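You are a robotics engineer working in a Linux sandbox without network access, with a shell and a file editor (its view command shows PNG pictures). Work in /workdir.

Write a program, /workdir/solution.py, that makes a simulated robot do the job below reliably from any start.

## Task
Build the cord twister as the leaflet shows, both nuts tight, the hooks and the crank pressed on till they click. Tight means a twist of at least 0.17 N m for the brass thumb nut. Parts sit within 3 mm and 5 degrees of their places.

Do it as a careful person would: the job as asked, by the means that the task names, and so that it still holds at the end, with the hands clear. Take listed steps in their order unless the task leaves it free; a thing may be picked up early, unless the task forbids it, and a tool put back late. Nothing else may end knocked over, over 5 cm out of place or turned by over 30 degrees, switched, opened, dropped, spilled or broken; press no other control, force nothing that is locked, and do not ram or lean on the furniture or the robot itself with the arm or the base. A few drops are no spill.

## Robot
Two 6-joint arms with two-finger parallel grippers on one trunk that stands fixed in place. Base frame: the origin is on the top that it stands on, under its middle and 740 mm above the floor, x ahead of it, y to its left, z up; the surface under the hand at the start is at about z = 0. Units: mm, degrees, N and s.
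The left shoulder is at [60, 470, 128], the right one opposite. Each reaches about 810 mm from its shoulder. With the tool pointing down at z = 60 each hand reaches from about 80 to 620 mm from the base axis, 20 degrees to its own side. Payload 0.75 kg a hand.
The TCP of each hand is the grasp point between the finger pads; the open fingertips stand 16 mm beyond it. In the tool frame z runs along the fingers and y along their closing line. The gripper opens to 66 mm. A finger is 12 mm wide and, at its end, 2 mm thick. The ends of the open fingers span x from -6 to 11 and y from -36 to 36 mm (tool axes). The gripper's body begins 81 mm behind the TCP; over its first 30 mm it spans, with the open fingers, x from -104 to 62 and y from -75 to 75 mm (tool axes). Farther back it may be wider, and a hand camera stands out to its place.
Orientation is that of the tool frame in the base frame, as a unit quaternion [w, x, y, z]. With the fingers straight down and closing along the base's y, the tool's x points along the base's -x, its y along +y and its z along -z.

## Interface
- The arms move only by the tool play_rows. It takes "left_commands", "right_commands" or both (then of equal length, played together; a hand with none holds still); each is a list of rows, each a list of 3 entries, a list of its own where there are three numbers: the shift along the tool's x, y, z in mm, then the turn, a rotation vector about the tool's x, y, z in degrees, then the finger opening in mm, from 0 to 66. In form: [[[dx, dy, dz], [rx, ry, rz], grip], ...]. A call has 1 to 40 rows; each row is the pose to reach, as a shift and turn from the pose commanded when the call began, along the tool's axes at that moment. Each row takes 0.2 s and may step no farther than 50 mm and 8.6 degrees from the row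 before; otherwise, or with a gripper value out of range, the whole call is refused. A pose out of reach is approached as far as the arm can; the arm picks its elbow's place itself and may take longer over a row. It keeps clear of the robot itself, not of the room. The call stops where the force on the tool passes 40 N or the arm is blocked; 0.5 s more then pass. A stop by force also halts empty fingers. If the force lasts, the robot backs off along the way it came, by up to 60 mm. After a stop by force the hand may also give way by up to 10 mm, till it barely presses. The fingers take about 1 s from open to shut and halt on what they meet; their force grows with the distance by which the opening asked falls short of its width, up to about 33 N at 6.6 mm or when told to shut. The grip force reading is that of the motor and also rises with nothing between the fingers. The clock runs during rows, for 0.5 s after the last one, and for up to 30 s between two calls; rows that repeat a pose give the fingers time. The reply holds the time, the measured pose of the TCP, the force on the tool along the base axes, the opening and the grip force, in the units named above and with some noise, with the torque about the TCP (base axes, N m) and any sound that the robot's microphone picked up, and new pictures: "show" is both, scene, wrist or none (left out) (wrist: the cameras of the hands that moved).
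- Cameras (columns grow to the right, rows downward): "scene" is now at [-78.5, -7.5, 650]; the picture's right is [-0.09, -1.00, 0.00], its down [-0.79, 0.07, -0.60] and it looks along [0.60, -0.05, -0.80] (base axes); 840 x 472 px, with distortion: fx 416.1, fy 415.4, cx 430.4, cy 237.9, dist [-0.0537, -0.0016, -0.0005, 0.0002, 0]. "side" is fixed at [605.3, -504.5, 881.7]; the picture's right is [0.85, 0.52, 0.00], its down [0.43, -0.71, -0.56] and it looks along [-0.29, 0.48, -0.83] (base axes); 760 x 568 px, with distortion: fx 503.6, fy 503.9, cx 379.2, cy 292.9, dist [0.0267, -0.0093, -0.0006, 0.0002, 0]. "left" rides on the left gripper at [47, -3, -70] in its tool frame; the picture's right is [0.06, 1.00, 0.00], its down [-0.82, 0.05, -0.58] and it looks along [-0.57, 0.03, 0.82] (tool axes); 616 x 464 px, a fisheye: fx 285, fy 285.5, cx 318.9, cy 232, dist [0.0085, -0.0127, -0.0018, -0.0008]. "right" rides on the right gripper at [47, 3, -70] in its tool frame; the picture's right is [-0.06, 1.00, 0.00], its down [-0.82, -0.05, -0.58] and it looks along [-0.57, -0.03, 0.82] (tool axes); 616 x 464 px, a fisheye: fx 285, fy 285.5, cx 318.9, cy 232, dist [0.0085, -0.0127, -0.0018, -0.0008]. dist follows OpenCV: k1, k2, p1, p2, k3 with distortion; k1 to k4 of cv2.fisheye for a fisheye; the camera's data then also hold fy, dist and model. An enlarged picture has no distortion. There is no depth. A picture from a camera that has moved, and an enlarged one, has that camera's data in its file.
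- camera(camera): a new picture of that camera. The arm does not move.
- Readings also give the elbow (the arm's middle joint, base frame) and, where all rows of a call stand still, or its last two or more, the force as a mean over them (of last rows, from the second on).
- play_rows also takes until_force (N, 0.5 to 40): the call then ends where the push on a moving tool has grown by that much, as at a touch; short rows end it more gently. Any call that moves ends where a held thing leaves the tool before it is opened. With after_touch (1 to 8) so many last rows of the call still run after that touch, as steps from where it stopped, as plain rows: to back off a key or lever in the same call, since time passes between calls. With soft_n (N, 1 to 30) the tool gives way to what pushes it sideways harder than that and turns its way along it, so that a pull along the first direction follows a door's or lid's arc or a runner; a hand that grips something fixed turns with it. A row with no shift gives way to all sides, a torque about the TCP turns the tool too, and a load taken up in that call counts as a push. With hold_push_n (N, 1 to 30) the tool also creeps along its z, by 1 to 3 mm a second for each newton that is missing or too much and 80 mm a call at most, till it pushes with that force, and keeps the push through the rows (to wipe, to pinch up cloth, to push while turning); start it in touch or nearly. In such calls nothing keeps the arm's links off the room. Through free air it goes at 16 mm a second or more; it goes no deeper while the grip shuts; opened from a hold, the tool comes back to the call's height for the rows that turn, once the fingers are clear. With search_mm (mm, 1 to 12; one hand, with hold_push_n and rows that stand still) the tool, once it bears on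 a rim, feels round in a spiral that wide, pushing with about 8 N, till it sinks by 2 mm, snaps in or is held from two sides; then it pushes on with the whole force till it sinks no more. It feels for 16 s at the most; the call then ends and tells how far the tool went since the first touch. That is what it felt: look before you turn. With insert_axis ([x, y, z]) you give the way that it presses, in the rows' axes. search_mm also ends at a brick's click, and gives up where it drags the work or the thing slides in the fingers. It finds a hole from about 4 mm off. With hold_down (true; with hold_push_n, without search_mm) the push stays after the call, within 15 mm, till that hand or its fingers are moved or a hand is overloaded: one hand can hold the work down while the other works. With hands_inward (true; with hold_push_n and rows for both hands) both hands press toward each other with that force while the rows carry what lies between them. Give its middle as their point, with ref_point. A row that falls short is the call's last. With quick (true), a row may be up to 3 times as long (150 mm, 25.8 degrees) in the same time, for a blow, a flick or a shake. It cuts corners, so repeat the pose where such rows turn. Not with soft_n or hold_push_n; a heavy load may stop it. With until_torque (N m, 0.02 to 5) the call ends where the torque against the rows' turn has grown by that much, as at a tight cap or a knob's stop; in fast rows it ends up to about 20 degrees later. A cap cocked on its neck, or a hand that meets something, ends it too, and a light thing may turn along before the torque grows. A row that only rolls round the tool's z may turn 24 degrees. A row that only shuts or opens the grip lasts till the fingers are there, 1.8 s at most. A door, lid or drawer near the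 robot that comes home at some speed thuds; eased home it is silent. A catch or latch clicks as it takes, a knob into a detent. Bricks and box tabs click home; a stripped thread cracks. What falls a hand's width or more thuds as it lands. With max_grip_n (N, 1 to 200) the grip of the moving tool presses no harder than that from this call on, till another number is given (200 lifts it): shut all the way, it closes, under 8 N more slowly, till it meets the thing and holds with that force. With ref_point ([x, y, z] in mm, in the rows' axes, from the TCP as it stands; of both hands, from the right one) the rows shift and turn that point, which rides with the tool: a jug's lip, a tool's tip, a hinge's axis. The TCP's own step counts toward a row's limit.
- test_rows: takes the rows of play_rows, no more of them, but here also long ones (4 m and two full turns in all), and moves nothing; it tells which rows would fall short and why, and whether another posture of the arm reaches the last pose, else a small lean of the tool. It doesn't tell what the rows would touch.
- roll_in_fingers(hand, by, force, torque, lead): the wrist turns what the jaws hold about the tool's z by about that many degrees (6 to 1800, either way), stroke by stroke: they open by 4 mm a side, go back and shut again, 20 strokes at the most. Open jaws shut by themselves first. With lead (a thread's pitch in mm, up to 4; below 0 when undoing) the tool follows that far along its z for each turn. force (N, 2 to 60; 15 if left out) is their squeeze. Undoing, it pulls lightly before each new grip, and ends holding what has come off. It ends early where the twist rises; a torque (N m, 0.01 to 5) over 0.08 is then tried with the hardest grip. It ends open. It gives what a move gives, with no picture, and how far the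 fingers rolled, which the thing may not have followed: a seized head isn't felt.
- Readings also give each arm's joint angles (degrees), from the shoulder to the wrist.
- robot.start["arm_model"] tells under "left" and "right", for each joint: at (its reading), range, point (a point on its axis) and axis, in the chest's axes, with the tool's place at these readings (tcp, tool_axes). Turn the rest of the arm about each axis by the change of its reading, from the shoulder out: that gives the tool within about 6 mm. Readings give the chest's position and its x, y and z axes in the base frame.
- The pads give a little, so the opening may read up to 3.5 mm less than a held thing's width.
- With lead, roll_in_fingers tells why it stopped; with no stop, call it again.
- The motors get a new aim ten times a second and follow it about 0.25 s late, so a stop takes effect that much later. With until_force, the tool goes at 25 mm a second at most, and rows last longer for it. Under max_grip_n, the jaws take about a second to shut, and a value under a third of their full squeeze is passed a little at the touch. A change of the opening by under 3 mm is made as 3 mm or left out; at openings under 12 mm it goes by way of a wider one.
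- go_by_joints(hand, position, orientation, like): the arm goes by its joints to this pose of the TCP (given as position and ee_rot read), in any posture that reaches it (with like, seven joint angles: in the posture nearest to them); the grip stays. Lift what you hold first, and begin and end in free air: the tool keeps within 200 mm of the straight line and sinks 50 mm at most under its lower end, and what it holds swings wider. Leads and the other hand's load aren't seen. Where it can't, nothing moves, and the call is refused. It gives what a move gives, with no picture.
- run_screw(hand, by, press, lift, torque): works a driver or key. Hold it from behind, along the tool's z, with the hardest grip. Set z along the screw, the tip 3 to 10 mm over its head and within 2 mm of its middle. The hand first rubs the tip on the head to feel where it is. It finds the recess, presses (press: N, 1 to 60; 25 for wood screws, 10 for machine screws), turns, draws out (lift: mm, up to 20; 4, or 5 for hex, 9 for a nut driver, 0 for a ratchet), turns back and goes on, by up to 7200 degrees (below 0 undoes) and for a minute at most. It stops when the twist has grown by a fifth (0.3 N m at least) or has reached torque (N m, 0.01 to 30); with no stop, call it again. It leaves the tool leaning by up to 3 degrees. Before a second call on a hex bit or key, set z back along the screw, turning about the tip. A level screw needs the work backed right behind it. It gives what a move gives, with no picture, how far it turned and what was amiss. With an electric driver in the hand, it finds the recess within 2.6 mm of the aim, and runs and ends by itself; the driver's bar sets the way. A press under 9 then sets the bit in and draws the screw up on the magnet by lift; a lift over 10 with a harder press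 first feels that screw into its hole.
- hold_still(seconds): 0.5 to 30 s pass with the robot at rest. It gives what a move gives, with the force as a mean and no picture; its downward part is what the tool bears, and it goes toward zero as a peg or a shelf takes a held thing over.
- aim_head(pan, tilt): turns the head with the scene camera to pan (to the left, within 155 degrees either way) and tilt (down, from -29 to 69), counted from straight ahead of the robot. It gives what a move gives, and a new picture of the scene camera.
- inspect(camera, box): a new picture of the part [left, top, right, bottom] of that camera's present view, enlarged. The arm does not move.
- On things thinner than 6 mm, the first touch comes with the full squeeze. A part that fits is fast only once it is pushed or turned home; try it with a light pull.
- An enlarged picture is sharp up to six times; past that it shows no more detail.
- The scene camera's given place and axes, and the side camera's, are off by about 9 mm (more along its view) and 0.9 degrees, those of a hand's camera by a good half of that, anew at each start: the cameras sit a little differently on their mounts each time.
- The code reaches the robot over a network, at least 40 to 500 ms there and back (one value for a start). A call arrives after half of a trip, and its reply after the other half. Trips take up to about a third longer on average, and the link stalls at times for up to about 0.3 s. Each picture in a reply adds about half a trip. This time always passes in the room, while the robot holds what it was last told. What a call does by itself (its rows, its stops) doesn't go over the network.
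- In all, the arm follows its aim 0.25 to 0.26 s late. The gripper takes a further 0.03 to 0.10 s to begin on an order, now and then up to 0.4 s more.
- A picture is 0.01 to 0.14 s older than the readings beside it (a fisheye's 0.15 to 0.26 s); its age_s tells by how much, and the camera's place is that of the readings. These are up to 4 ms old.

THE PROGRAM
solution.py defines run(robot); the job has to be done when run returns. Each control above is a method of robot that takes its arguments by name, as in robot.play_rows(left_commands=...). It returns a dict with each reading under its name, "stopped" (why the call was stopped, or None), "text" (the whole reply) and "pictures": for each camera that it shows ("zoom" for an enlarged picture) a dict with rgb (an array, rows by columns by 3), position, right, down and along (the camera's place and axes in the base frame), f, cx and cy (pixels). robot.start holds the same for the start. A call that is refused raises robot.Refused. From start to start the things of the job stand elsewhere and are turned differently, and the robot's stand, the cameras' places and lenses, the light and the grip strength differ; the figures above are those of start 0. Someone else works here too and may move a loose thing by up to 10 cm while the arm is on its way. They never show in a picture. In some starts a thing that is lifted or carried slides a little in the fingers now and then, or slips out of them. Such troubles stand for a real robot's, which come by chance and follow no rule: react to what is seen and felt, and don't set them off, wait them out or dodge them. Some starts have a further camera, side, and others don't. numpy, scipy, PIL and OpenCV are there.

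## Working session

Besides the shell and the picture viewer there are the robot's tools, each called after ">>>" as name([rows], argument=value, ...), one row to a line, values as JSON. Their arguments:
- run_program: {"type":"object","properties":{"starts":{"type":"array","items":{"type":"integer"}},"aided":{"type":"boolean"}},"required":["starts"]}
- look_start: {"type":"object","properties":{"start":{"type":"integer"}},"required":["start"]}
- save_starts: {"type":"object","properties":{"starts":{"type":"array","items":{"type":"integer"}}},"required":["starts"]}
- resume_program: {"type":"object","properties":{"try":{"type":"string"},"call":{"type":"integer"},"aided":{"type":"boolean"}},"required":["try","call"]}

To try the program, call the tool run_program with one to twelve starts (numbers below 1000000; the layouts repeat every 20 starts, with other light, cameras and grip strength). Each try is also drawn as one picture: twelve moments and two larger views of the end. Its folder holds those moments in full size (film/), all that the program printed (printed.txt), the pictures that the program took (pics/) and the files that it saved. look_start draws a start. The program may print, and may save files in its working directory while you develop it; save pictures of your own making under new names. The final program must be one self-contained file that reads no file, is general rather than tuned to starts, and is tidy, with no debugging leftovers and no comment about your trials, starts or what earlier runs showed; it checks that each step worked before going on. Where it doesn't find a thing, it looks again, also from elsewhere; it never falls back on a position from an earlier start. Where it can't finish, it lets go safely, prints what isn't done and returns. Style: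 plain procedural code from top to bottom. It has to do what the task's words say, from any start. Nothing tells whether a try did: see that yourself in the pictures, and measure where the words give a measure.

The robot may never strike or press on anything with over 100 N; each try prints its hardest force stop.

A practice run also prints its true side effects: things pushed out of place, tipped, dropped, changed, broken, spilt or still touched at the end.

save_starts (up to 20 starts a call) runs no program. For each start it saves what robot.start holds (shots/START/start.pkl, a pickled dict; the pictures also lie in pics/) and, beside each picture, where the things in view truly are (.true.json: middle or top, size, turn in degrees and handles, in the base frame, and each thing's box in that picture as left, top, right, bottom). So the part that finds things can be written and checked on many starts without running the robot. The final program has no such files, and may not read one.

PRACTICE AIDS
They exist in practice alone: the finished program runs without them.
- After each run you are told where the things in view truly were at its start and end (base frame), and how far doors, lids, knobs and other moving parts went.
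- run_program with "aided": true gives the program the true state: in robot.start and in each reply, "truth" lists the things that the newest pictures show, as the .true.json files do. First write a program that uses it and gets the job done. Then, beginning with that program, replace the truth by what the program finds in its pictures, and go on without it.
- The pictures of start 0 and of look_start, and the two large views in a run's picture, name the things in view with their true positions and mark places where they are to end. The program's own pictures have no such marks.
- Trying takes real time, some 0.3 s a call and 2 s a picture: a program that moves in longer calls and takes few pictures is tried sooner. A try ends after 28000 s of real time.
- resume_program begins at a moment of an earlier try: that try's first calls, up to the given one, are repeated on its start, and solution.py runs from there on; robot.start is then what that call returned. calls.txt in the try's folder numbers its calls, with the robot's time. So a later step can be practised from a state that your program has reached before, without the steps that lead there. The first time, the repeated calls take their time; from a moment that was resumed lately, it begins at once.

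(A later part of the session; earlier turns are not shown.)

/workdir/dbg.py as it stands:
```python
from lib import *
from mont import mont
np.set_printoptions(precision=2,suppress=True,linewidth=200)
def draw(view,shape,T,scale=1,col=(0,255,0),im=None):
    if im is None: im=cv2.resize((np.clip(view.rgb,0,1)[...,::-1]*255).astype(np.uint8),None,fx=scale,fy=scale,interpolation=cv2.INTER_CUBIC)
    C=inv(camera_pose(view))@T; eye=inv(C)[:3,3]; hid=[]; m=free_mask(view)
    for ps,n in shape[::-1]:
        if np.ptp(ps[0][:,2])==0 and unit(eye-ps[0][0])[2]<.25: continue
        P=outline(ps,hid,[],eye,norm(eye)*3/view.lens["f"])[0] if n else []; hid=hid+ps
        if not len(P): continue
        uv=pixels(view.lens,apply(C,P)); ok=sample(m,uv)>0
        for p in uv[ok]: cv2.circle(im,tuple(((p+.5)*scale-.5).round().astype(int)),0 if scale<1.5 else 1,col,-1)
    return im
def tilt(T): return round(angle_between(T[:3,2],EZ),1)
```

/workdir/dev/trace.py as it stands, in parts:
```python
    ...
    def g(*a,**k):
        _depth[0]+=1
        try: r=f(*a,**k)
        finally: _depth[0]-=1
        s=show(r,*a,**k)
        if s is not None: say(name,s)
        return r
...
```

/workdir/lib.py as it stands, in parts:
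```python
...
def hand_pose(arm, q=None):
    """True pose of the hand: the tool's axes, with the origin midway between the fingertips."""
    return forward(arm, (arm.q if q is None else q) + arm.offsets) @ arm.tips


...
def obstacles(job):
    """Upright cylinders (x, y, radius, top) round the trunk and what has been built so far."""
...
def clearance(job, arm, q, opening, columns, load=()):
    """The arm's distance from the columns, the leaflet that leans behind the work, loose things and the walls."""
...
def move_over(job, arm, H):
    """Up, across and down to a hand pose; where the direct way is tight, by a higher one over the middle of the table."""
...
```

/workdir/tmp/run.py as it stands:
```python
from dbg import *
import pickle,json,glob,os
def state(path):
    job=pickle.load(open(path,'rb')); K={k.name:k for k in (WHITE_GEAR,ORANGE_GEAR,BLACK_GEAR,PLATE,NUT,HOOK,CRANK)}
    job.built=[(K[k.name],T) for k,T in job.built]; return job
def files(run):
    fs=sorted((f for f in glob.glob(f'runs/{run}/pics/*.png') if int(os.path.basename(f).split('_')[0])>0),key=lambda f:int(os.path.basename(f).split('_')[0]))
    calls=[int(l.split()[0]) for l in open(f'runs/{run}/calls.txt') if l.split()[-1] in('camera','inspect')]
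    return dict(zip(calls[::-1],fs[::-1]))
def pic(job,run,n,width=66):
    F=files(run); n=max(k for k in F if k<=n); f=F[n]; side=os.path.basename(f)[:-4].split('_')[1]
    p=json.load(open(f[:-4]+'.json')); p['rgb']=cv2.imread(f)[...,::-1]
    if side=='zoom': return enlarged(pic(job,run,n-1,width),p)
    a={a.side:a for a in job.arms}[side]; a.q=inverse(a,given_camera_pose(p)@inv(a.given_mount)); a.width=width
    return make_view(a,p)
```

View /workdir/tmp/m.png

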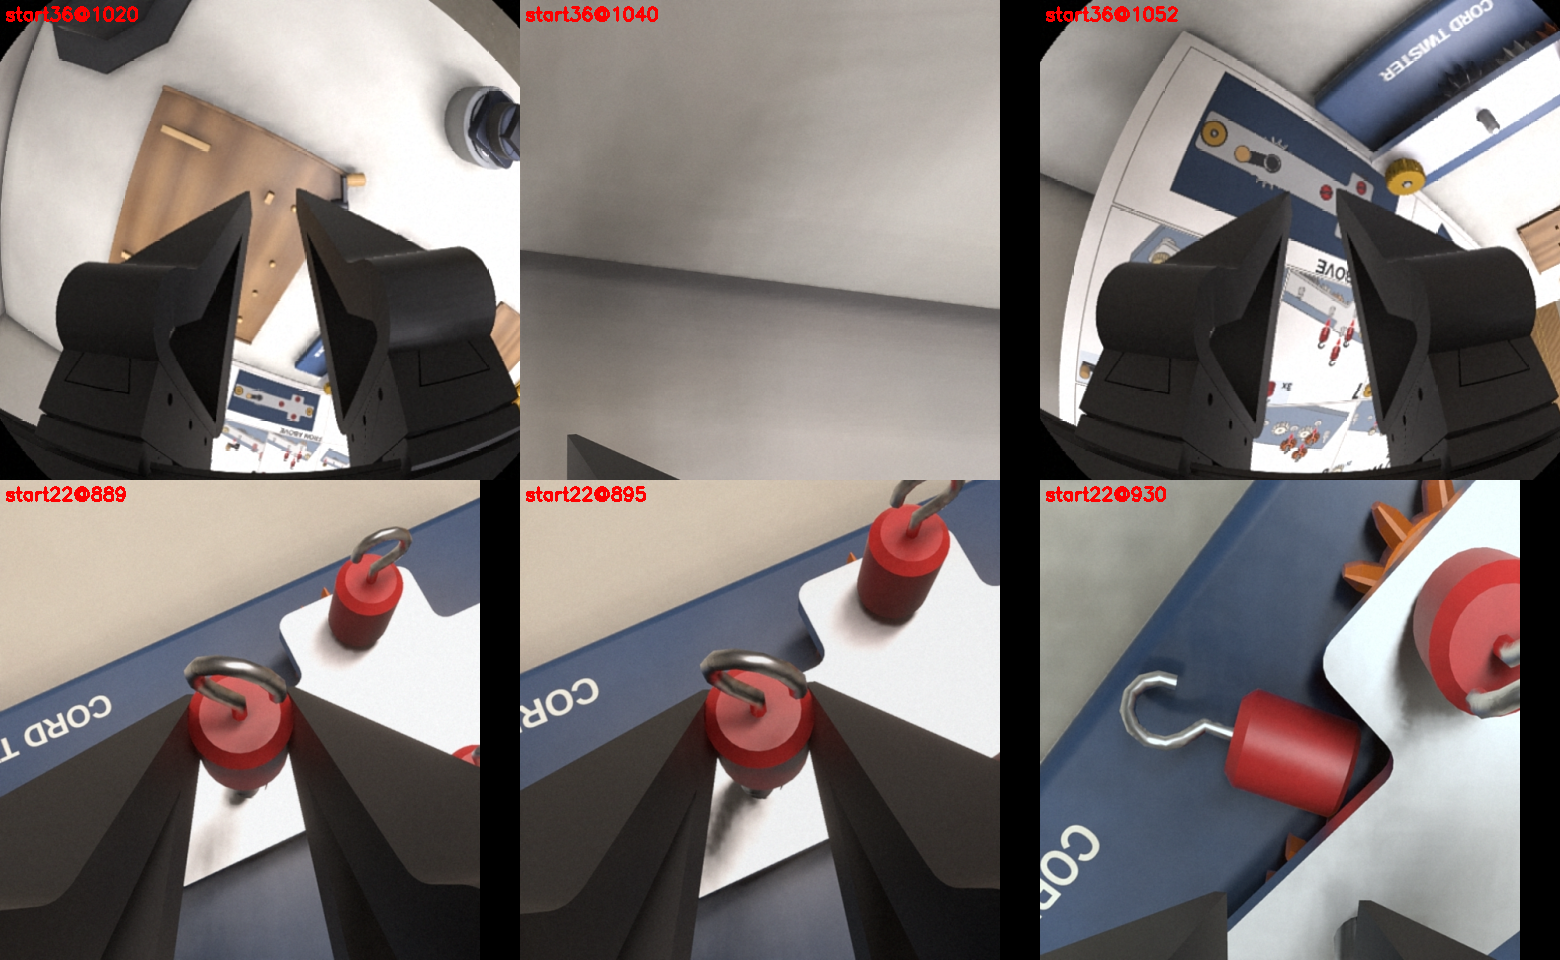

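```bash
cd /workdir
python3 - <<'E'
import re,glob
for f in sorted(glob.glob('/workdir/runs/03[23]_start*/trace.txt')):
    on=False; row=''
    for l in open(f):
        if 'STATE s9' in l: on=True
        if 'STATE s12' in l: on=False
        if not on: continue
        m=re.search(r'reach_round.*grip-in-hand \[(.*?)\]',l)
        if m: g=[float(x) for x in m[1].split()]
        m=re.search(r'^\[(\d+).*load s(\S+) n\d+ \[(.*?)\] turn \[(.*?)\].*err \[(.*?)\]',l)
        if m:
            p=[float(x) for x in m[3].split()]; e=[float(x) for x in m[5].split()]
            row+=' %s:(%.1f,%.1f)e%.1f'%(m[1],p[0]-g[0],p[2]-g[2],e[2])
        if 'put_on' in l: row+=' |'
    print(f[14:17],f[23:25],row)
E
cat > tmp/rt.py <<'E'
import lib
from run import *
job=state('runs/033_start36/s12.pkl'); a=job.arms[1]
v=pic(job,'033_start36',1047,16); q0=a.q.copy(); print(q0,hand_pose(a)[:3,3],job.depth)
v=pic(job,'033_start36',1052,16); q1=a.q.copy(); print(q1,hand_pose(a)[:3,3])
print(hand_pose(a,np.array([60,38,61,0,71,-3.]))[:3,3])
def pl(arm,aims):
    for q in aims: print(q.round(),hand_pose(arm,q)[:3,3].round(),round(clearance(job,arm,q,16,obstacles(job))))
lib.play=pl; a.aim=q0; a.width=16
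move_over(job,a,hand_pose(a,q1))
E
./py tmp/rt.py
```

```text
032 1/ 
032 10  761:(2.4,-2.0)e3.4 766:(0.5,0.7)e0.0 |
032 11  743:(-3.0,4.1)e-4.7 747:(0.1,-0.9)e0.9 755:(-0.1,-0.6)e0.6 | 822:(0.3,-0.5)e2.3 831:(0.4,-0.6)e2.4 | 917:(0.4,0.2)e0.8 923:(0.4,0.2)e0.8 |
032 2/  750:(0.0,-0.7)e0.5 756:(0.0,-0.7)e0.2 | 820:(2.2,-3.9)e4.2 827:(2.2,-3.9)e4.2 |
032 4/  | 930:(1.2,-1.2)e1.9 934:(1.1,-1.2)e2.4 | 991:(0.1,-0.2)e0.6 997:(0.1,-0.3)e0.6 | 1088:(-0.2,0.7)e0.4 1093:(0.1,0.2)e0.8 |
032 5/  748:(2.7,-4.0)e4.2 754:(2.6,-3.8)e4.1 765:(2.5,-3.7)e3.9 769:(2.4,-3.6)e3.8 779:(2.5,-3.6)e3.6 783:(2.4,-3.5)e4.0 793:(2.5,-3.7)e4.1 798:(2.4,-3.6)e3.9 809:(1.6,-2.1)e2.4 817:(1.7,-2.3)e2.3 | 900:(-1.8,3.1)e-3.1 906:(1.0,-1.2)e1.4 | 961:(0.5,-0.2)e0.4 966:(0.7,-0.7)e0.4 |
032 6/  786:(2.2,-1.3)e1.9 791:(2.5,-1.7)e2.1 | 848:(-1.7,2.0)e-2.5 854:(-3.0,3.8)e-3.8 | 917:(1.1,-2.0)e2.3 924:(0.9,-1.7)e2.0 |
032 7/  799:(0.9,-0.6)e1.2 805:(0.9,-0.8)e1.9 | 887:(1.2,-2.1)e2.3 893:(-0.0,-0.3)e0.0 | 948:(0.9,-1.4)e1.4 952:(1.0,-1.6)e1.4 |
032 8/  729:(1.0,-1.6)e2.9 734:(-0.6,0.5)e0.3 | 787:(-0.2,-0.5)e1.2 793:(0.2,-1.1)e1.9 | 849:(0.0,-0.9)e0.8 855:(0.2,-1.3)e1.2 |
032 9/  827:(3.2,-4.3)e5.2 833:(1.4,-1.8)e2.0 | 865:(0.0,-0.1)e-0.1 869:(0.0,-0.1)e0.9 880:(0.0,-1.2)e0.5 886:(0.0,-1.1)e-0.2 | 945:(0.7,-0.5)e0.7 951:(0.7,-0.4)e0.4 | 1041:(1.1,-1.5)e0.9 1045:(1.2,-1.7)e0.9 |
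033 21  782:(-1.1,-0.1)e2.7 789:(-1.6,0.8)e1.8 794:(-1.6,0.9)e1.7 | 883:(-0.2,-1.0)e1.4 888:(0.3,-1.7)e2.3 | 970:(0.7,-1.0)e0.8 975:(0.5,-0.8)e1.0 |
033 22  724:(0.8,-1.2)e1.6 729:(0.7,-1.0)e1.5 | 789:(0.5,-0.5)e1.2 795:(0.5,-0.4)e1.4 | 889:(-2.3,2.9)e-4.1 895:(-2.7,3.3)e-4.5 |
033 30  721:(0.9,-0.2)e1.5 727:(1.4,-1.2)e1.6 | 835:(1.3,-2.9)e4.3 841:(1.9,-3.9)e5.9 | 927:(0.6,0.5)e0.4 932:(0.6,0.4)e0.6 |
033 31  772:(-0.2,-0.2)e0.5 776:(-0.2,-0.3)e0.4 | 835:(0.3,-0.3)e0.7 840:(-0.1,0.0)e0.8 | 929:(0.2,-0.5)e0.6 935:(1.0,-1.7)e2.4 |
033 32  825:(2.3,-2.1)e3.6 830:(-0.8,2.7)e-2.0 | 891:(0.1,-0.8)e2.0 898:(0.1,-0.8)e2.4 | 980:(1.5,-2.2)e3.8 989:(0.3,-0.3)e1.2 999:(0.4,-0.5)e1.2 1007:(0.6,-0.7)e1.5 |
033 33  786:(0.1,-0.7)e0.4 792:(0.2,-0.8)e0.4 | 850:(-0.6,0.0)e0.5 855:(0.2,-1.2)e2.0 | 913:(0.3,-0.6)e0.9 917:(0.2,-0.4)e0.9 |
033 34  782:(0.3,-0.2)e-0.7 787:(0.3,-0.3)e-0.0 | 868:(1.2,-2.2)e2.4 872:(1.4,-2.5)e2.5 | 911:(1.3,-1.4)e1.9 917:(1.9,-2.3)e3.1 |
033 35  698:(-0.2,0.3)e-0.9 703:(-0.1,0.3)e-0.3 | 756:(0.1,-0.3)e-0.6 761:(0.0,-0.2)e-0.1 | 817:(0.8,-1.8)e2.2 822:(0.8,-1.9)e3.0 |
033 36  790:(0.0,0.0)e0.6 795:(0.5,-0.9)e1.3 | 908:(0.3,-0.6)e0.7 912:(0.3,-0.8)e0.7 | 978:(0.6,-1.3)e2.1 983:(1.0,-2.1)e3.0 |
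033 37  742:(1.2,-2.4)e3.5 748:(1.4,-2.7)e4.3 | 804:(0.7,-0.9)e1.6 809:(0.7,-0.9)e1.6 | 864:(-0.2,-0.2)e1.3 869:(-0.1,-0.5)e0.7 |
[66.17 42.72 55.23 -0.96 76.92 -2.92] [288.84  35.83  56.44] 506.8524882916142
[43.77 35.29 64.02  0.62 55.58 -3.58] [494.3  -54.45  96.54]
[339.74  11.4   72.37]
[66. 43. 54. -1. 78. -3.] [289.  36.  64.] 0
[66. 42. 52. -1. 81. -3.] [289.  36.  79.] 0
[66. 42. 49. -1. 84. -3.] [289.  36.  94.] 14
[66. 42. 48. -1. 85. -3.] [289.  36. 101.] 22
[65. 41. 50. -1. 83. -3.] [300.  31. 101.] 22
[62. 39. 53. -1. 80. -3.] [323.  21. 101.] 21
[58. 38. 56. -0. 75. -3.] [357.   6. 101.] 46
[54. 36. 59. -0. 71. -3.] [392.  -9. 101.] 48
[51. 35. 61.  0. 66. -3.] [426. -24. 101.] 49
[47. 35. 63.  0. 61. -3.] [460. -39. 101.] 59
[45. 35. 63.  1. 58. -4.] [483. -49. 101.] 52
[44. 35. 63.  1. 56. -4.] [494. -54. 101.] 44
[44. 35. 64.  1. 56. -4.] [494. -54.  97.] 42
```

```bash
cd /workdir && python3 - <<'E'
import re,glob,numpy as np
np.set_printoptions(precision=2,suppress=True)
names=['white']*2+['orange']*3+['black','plate','nut','nut']+['hook']*3+['crank','x']
D={}
for f in sorted(glob.glob('/workdir/runs/03[23]_start*/trace.txt')):
    n=0
    for l in open(f):
        m=re.search(r'STATE s(\d+)',l)
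        if m: n=int(m[1])
        m=re.search(r'reach_round.*grip-in-hand \[(.*?)\]',l)
        if m: g=[float(x) for x in m[1].split()]
        m=re.search(r'^\[(\d+).*load s(\S+) n\d+ \[(.*?)\] turn \[(.*?)\].*err \[(.*?)\]',l)
        if m:
            p=[float(x) for x in m[3].split()]; e=[float(x) for x in m[5].split()]
            D.setdefault(names[n],[]).append((p[0]-g[0],p[2]-g[2],e[2]))
for k,v in D.items():
    v=np.array(v); pr=v[:,2]+v[:,1]*(1.2 if k in('hook','crank') else 1)
    print(k,len(v),'dz %.1f+-%.1f'%(v[:,1].mean(),v[:,1].std()),'fit err %.1f+-%.1f'%(v[:,2].mean(),v[:,2].std()),'prior err %.1f+-%.1f'%(pr.mean(),pr.std()),'max',abs(v[:,2]).max(),abs(pr).max().round(1))
E
grep -hE ">>" runs/033_start*/trace.txt | grep -vE "lag|hardest|snap|sank and|torque grew" | cut -c1-170 | head; for s in 21 22 30 31 32 33 34 35 36 37; do f=runs/033_start$s/trace.txt; echo "$s search $(grep -c 'first touch' $f) centreF $(grep -c 'centre_on False' $f) wrenchF $(grep -c 'wrench False' $f) pickF $(grep -c 'pick False' $f) putF $(grep -c 'put_on False' $f) junk $(grep -cE 'fit_part.* s0.[0-4]' $f) relay $(grep -c plan_relay $f) top $(grep -c from_the_top $f)"; done
```

```text
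white 93 dz 2.0+-1.4 fit err 0.0+-1.1 prior err 2.1+-1.2 max 2.3 7.1
orange 125 dz -0.7+-0.3 fit err 1.6+-0.5 prior err 0.9+-0.5 max 2.9 2.4
black 40 dz -0.2+-0.3 fit err 1.0+-0.5 prior err 0.8+-0.5 max 2.2 2.4
plate 54 dz 0.1+-0.2 fit err 0.8+-0.4 prior err 0.9+-0.5 max 1.8 2.2
nut 88 dz 0.1+-1.4 fit err 0.7+-1.8 prior err 0.7+-1.1 max 6.8 4.2
hook 124 dz -0.9+-1.5 fit err 1.4+-1.8 prior err 0.3+-0.7 max 5.9 2.8
crank 32 dz -0.7+-0.9 fit err 1.3+-1.0 prior err 0.5+-1.2 max 3.5 2.7
[900 4800]       >> play_rows the right tool went since the first touch: [-2.2, -0.1, -0.2]
[566 2384]      >> cut short right [57. 64. 19. -5. 61.  6.] [-0.1 -2.8  8.  -0.1 -4.3  0.5]
[571 2402]      >> play_rows right hand out of reach, approached as far as the arm can: row 1 (row 1: the arm is stretched; short by 3.0 mm and 0.0 degrees)
[571 2402]      >> cut short right [57. 65. 12. -5. 65.  6.] [ -0.    2.8 -11.3   0.5   9.1  -1. ]
[927 4460]     >> play_rows right hand out of reach, approached as far as the arm can: row 1 (row 1: the arm can't take that pose from this posture; short by 0.0 mm and 3
[927 4460]     >> cut short right [64. 46. 47. -0. 82. 13.] [ 0.  -0.   0.5  0.  -0.5  0. ]
[928 4466]     >> cut short right [64. 46. 51. -0. 79. 13.] [ 0.  -0.5  9.8  0.  -8.5  0. ]
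[994 4890]       >> play_rows the right tool went since the first touch: [0.0, 1.2, 0.0]
[373 1340]      >> play_rows stopped in row 7 (right hand): the held thing left the tool; the commanded pose is now the measured one
[373 1340]      >> cut short right [ 39.   8. 107.   3.  67.  -3.] [-37.9 -34.   55.9  -0.  -20.4   3. ]
21 search 3 centreF 0 wrenchF 0 pickF 2 putF 0 junk 0 relay 5 top 6
22 search 4 centreF 0 wrenchF 0 pickF 0 putF 0 junk 3 relay 3 top 4
30 search 3 centreF 0 wrenchF 0 pickF 1 putF 0 junk 0 relay 5 top 6
31 search 5 centreF 1 wrenchF 0 pickF 11 putF 0 junk 0 relay 10 top 6
32 search 6 centreF 0 wrenchF 0 pickF 0 putF 0 junk 1 relay 0 top 7
33 search 4 centreF 0 wrenchF 0 pickF 0 putF 0 junk 0 relay 1 top 6
34 search 0 centreF 0 wrenchF 0 pickF 0 putF 1 junk 0 relay 2 top 5
35 search 3 centreF 0 wrenchF 0 pickF 1 putF 0 junk 0 relay 1 top 6
36 search 3 centreF 1 wrenchF 0 pickF 2 putF 0 junk 15 relay 3 top 7
37 search 2 centreF 0 wrenchF 0 pickF 0 putF 0 junk 5 relay 0 top 6
```

```bash
cd /workdir && f=$(grep -l "held thing left" runs/033_start*/trace.txt); echo $f; grep -B4 -A22 "held thing left" $f | grep -v lag | cut -c1-170; f=$(grep -l "arm is stretched" runs/033_start*/trace.txt); echo $f; grep -B9 -A9 "arm is stretched" $f | cut -c1-170;  f=$(grep -l "take that pose" runs/033_start*/trace.txt); echo $f; grep -B5 -A5 "take that pose" $f | cut -c1-230; grep -h "load" runs/03[23]*/trace.txt | grep -E "err \[.* -?[4-9]\.[0-9]?\]" | grep -E " n1[0-9][0-9] " | cut -c1-150;  grep -B3 "pick False" runs/033_start{21,35,36}/trace.txt | cut -c15-160
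```

```text
runs/033_start34/trace.txt
[358 1294]  find thumb nut [ 372.2 -285.7    5.8] t0 h36
[358 1295]  plan_move 0.2 right yaw212 pitch-0 q[ 29.  13. 114.   3.  52.  -2.]
[370 1329]   reach_round s0.82 n271 moved [-0.   0.2  0.4] grip-in-hand [-0.4 -0.3 -6.2] F[ 2.4  2.  -1.3]
[372 1335]  pick True w22.8
[373 1340]      >> play_rows stopped in row 7 (right hand): the held thing left the tool; the commanded pose is now the measured one
[373 1340]      >> cut short right [ 39.   8. 107.   3.  67.  -3.] [-37.9 -34.   55.9  -0.  -20.4   3. ]
[373 1340]  put_on False
[382 1366]   fit_part thumb nut s0.94 n224 [ 378.1 -189.8    3.1] t25 h37 | err [-0.  -0.9  0.4] true t25 y-113.0
[382 1366]  find thumb nut [ 378.1 -189.8    3.1] t25 h37
[382 1367]  plan_move 2.4 right yaw-88 pitch-20 q[ 48.  32.  86. -11.  77. -39.]
[391 1398]   reach_round s0.94 n305 moved [-0.6 -0.1 -0.3] grip-in-hand [ 0.3  0.6 -4.1] F[ 1.9  2.3 -2.8]
[393 1403]  pick True w22.4
[397 1419]   load s0.95 n186 [ 0.3  0.2 -4.5] turn [-0.1  0.4 -2.9] [174.1  56.6  83.4] t1 h29 | err [-1.  -1.3  1.4] true t1 y-121.0
[397 1419]   bed s0.99 n238 [-1.  -0.9  0.1  0.3  0.2  0.2]
[406 1474]   load s0.93 n185 [ 0.3  0.2 -4.5] turn [ 1.2 -0.3 14.7] [171.7  60.2  62. ] t1 h15 | err [-1.3 -1.   1. ] true t1 y-120.0
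[409 1487]   lower True off -0.5
[410 1499]   press 5 [171.7  59.3  44.1] t1 h15 F[1.5 5.4 8.3] 
[410 1499]  put_on True
[416 1515]  fit_part thumb nut s0.94 n252 [172.   59.3  43.8] t0 h16 | err [-1.  -0.7  0.8] true t0 y-120.0
[416 1515] bring ==== thumb nut [-106.3    0.1   43.8] t0 h20
[416 1515]  from_the_top left lean 0 [74. 20. 96.  2. 65.  2.]
[416 1515]  stroke_span (-155, 55)
[431 1572]  reach_round s0.85 n279 moved [-0.6  0.9 -0.4] grip-in-hand [-2.5 -0.2 -7.5] F[ 0.8 -3.2 -2.3]
[435 1577]  centre_on True s0.88 n288 nut z43.3 in-hand [-0.3  0.  -2.3] z45.0
[437 1620]  roll True q6 39 z44.7 w22.4 tq 0.02
[443 1636]  centre_on True s0.89 n284 nut z42.9 in-hand [-0.4  0.2 -1.5] z45.4
[445 1683]  roll True q6 39 z45.0 w22.8 tq 0.0
runs/033_start32/trace.txt
[549 2254]  pick True w22.3
[554 2274]   load s0.93 n157 [ 0.7  0.1 -5.8] turn [-1.6 -0.8 -0.5] [464.2 115.6  86.8] t1 h81 | err [-0.8 -1.5  1.8] true t1 y-54.0
[560 2313]   load s0.92 n151 [ 0.7  0.2 -5.9] turn [0.2 0.  0.2] [464.9 118.1  62.8] t0 h81 | err [-1.1 -1.   1.8] true t0 y-54.0
[562 2328]   lower False off 7.0
[563 2341]   press 5 [464.7 117.9  53. ] t0 h81 F[ 6.3 10.   8.4] 
[564 2375]       >> play_rows the right tool went since the first touch: [3.2, 3.5, -5.7] / stopped in row 10 (right hand): it sank and bears again, or is held from two s
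[564 2375]   press 5 [468.4 121.7  47. ] t2 h81 F[ 8.8 13.5  5.1] 
[566 2384]      >> cut short right [57. 64. 19. -5. 61.  6.] [-0.1 -2.8  8.  -0.1 -4.3  0.5]
[570 2395]   load s0.38 n67 [ 0.7  0.2 -5.9] turn [0. 0. 0.] [463.3 114.8  93.9] t0 h80 | err [ 1.2  0.8 -0.1] true t34 y-52.0
[571 2402]      >> play_rows right hand out of reach, approached as far as the arm can: row 1 (row 1: the arm is stretched; short by 3.0 mm and 0.0 degrees)
[571 2402]      >> cut short right [57. 65. 12. -5. 65.  6.] [ -0.    2.8 -11.3   0.5   9.1  -1. ]
[574 2410]   load s0.38 n74 [ 0.7  0.2 -5.9] turn [0. 0. 0.] [463.3 114.8  93.9] t0 h80 | err [ 1.2  0.8 -0.1] true t34 y-52.0
[581 2453]   load s0.39 n68 [ 0.7  0.2 -5.9] turn [0. 0. 0.] [465.6 118.6  61.6] t1 h80 | err [ 0.5  0.5 -1.4] true t33 y-52.0
[585 2474]   lower False off 3.7
[586 2488]   press 5 [468.2 121.7  46.8] t2 h80 F[13.4 20.6  5.4] 
[587 2558]       >> play_rows the right tool went since the first touch: [2.8, 3.0, -4.0] / stopped in row 10 (right hand): it sank and bears again, or is held from two s
[587 2558]   press 5 [471.4 124.9  42.9] t3 h80 F[ 8.3 14.8  5.4] 
[591 2572]      >> lag right [57. 64. 15. -5. 63.  6.] [ 0.1 -2.4  4.2 -0.  -2.1  0.4]
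[592 2575]   load s0.61 n31 [-3.1  0.3  0. ] turn [0.2 6.5 0.9] [465.9 120.9  82.7] t6 h79 | err [ 5.5  7.4 -6.3] true t55 y-48.0
runs/033_start32/trace.txt
[921 4380]  press 10 [311.8  35.4  64.4] F[ 5.8 10.1 13.6] 
[922 4394]  press 16 [312.3  36.6  64.3] F[ 1.8  3.4 18.8] 
[923 4410]  press 22 [312.5  36.6  64.3] F[ 0.5 -1.6 25.3] 
[924 4426]  press 27 [312.6  36.7  64.3] F[-3.3 -7.3 27.7] 
[925 4443]  press 30 [313.9  39.   63.7] F[ 0.  -0.1 35.9] 
[927 4460]     >> play_rows right hand out of reach, approached as far as the arm can: row 1 (row 1: the arm can't take that pose from this posture; short by 0.0 mm and 3.0 degrees)
[927 4460]     >> cut short right [64. 46. 47. -0. 82. 13.] [ 0.  -0.   0.5  0.  -0.5  0. ]
[928 4466]     >> cut short right [64. 46. 51. -0. 79. 13.] [ 0.  -0.5  9.8  0.  -8.5  0. ]
[931 4474]     >> lag right [64. 51. 27.  0. 95. -1.] [ 0.  -0.4 -2.   0.   1.2  0.2]
[932 4477]  fit_part hook s0.90 n120 [309.1  32.8  42.8] t0 h157 | err [-2.  -1.3  1.1] true t0 y-118.0
[932 4477]  from_the_top right lean 0 [64. 49. 41.  0. 89. -4.]
21/trace.txt-[701 3426]     !! MOVED parts board [-2. -2.  0.]
21/trace.txt-[702 3428]   reach_round s0.84 n165 moved [0.8 0.5 0.8] grip-in-hand [-1.4  1.7 -2.3] F[-5.7 -4.8  0.7]
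21/trace.txt-[703 3441]   !! MOVED parts board [ 0. -4.  0.]
21/trace.txt:[705 3448]  pick False w32.3

21/trace.txt-[737 3559]  plan_move 15.2 left yaw26 pitch45 q[ 57.  49.  64.  47.  79. 109.]
21/trace.txt-[744 3586]       >> lag left [ 57.  48.  61.  46.  81. 105.] [-0.6  0.9 -2.3 -0.8  0.1 -1.4]
21/trace.txt-[751 3619]   reach_round s0.82 n166 moved [1.2 0.  0.7] grip-in-hand [-0.5  0.4 -2.8] F[-2.3  4.1 -3.1]
21/trace.txt:[754 3626]  pick False w10.9

35/trace.txt-[869 4135]  plan_move 12.2 right yaw21 pitch45 q[  43.   36.   88.   16.   99. -162.]
35/trace.txt-[880 4178]    lower False off 11.9
35/trace.txt-[880 4178]   reach_round s0.83 n111 moved [ 0.7 -0.6 -0.2] grip-in-hand [5.3 2.  8.8] F[7.3 6.3 5. ]
35/trace.txt:[883 4185]  pick False w11.0

36/trace.txt-[79 276]  find white gear [359.1 352.6   5. ] t1 h10
36/trace.txt-[79 276]  plan_move 2.4 left yaw175 pitch-0 q[ 19.   8. 122.   4.  52. -15.]
36/trace.txt-[91 315]   reach_round s0.92 n261 moved [-0.4 -0.3  0.2] grip-in-hand [-0.3  0.7 -2.8] F[ 3.1 -0.8 -3.8]
36/trace.txt:[94 321]  pick False w10.9

36/trace.txt-[839 4332]  find hook [ 404.6 -127.7   14.9] t91 h153
36/trace.txt-[839 4333]  plan_move 8.8 left yaw153 pitch45 q[ 67.  54.  53. -38.  46. -65.]
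36/trace.txt-[850 4374]   reach_round s0.62 n130 moved [-1.8 -0.3  0.7] grip-in-hand [-0.4  0.9 -3.3] F[-0.6  5.2  2.3]
36/trace.txt:[854 4387]  pick False w25.9
```

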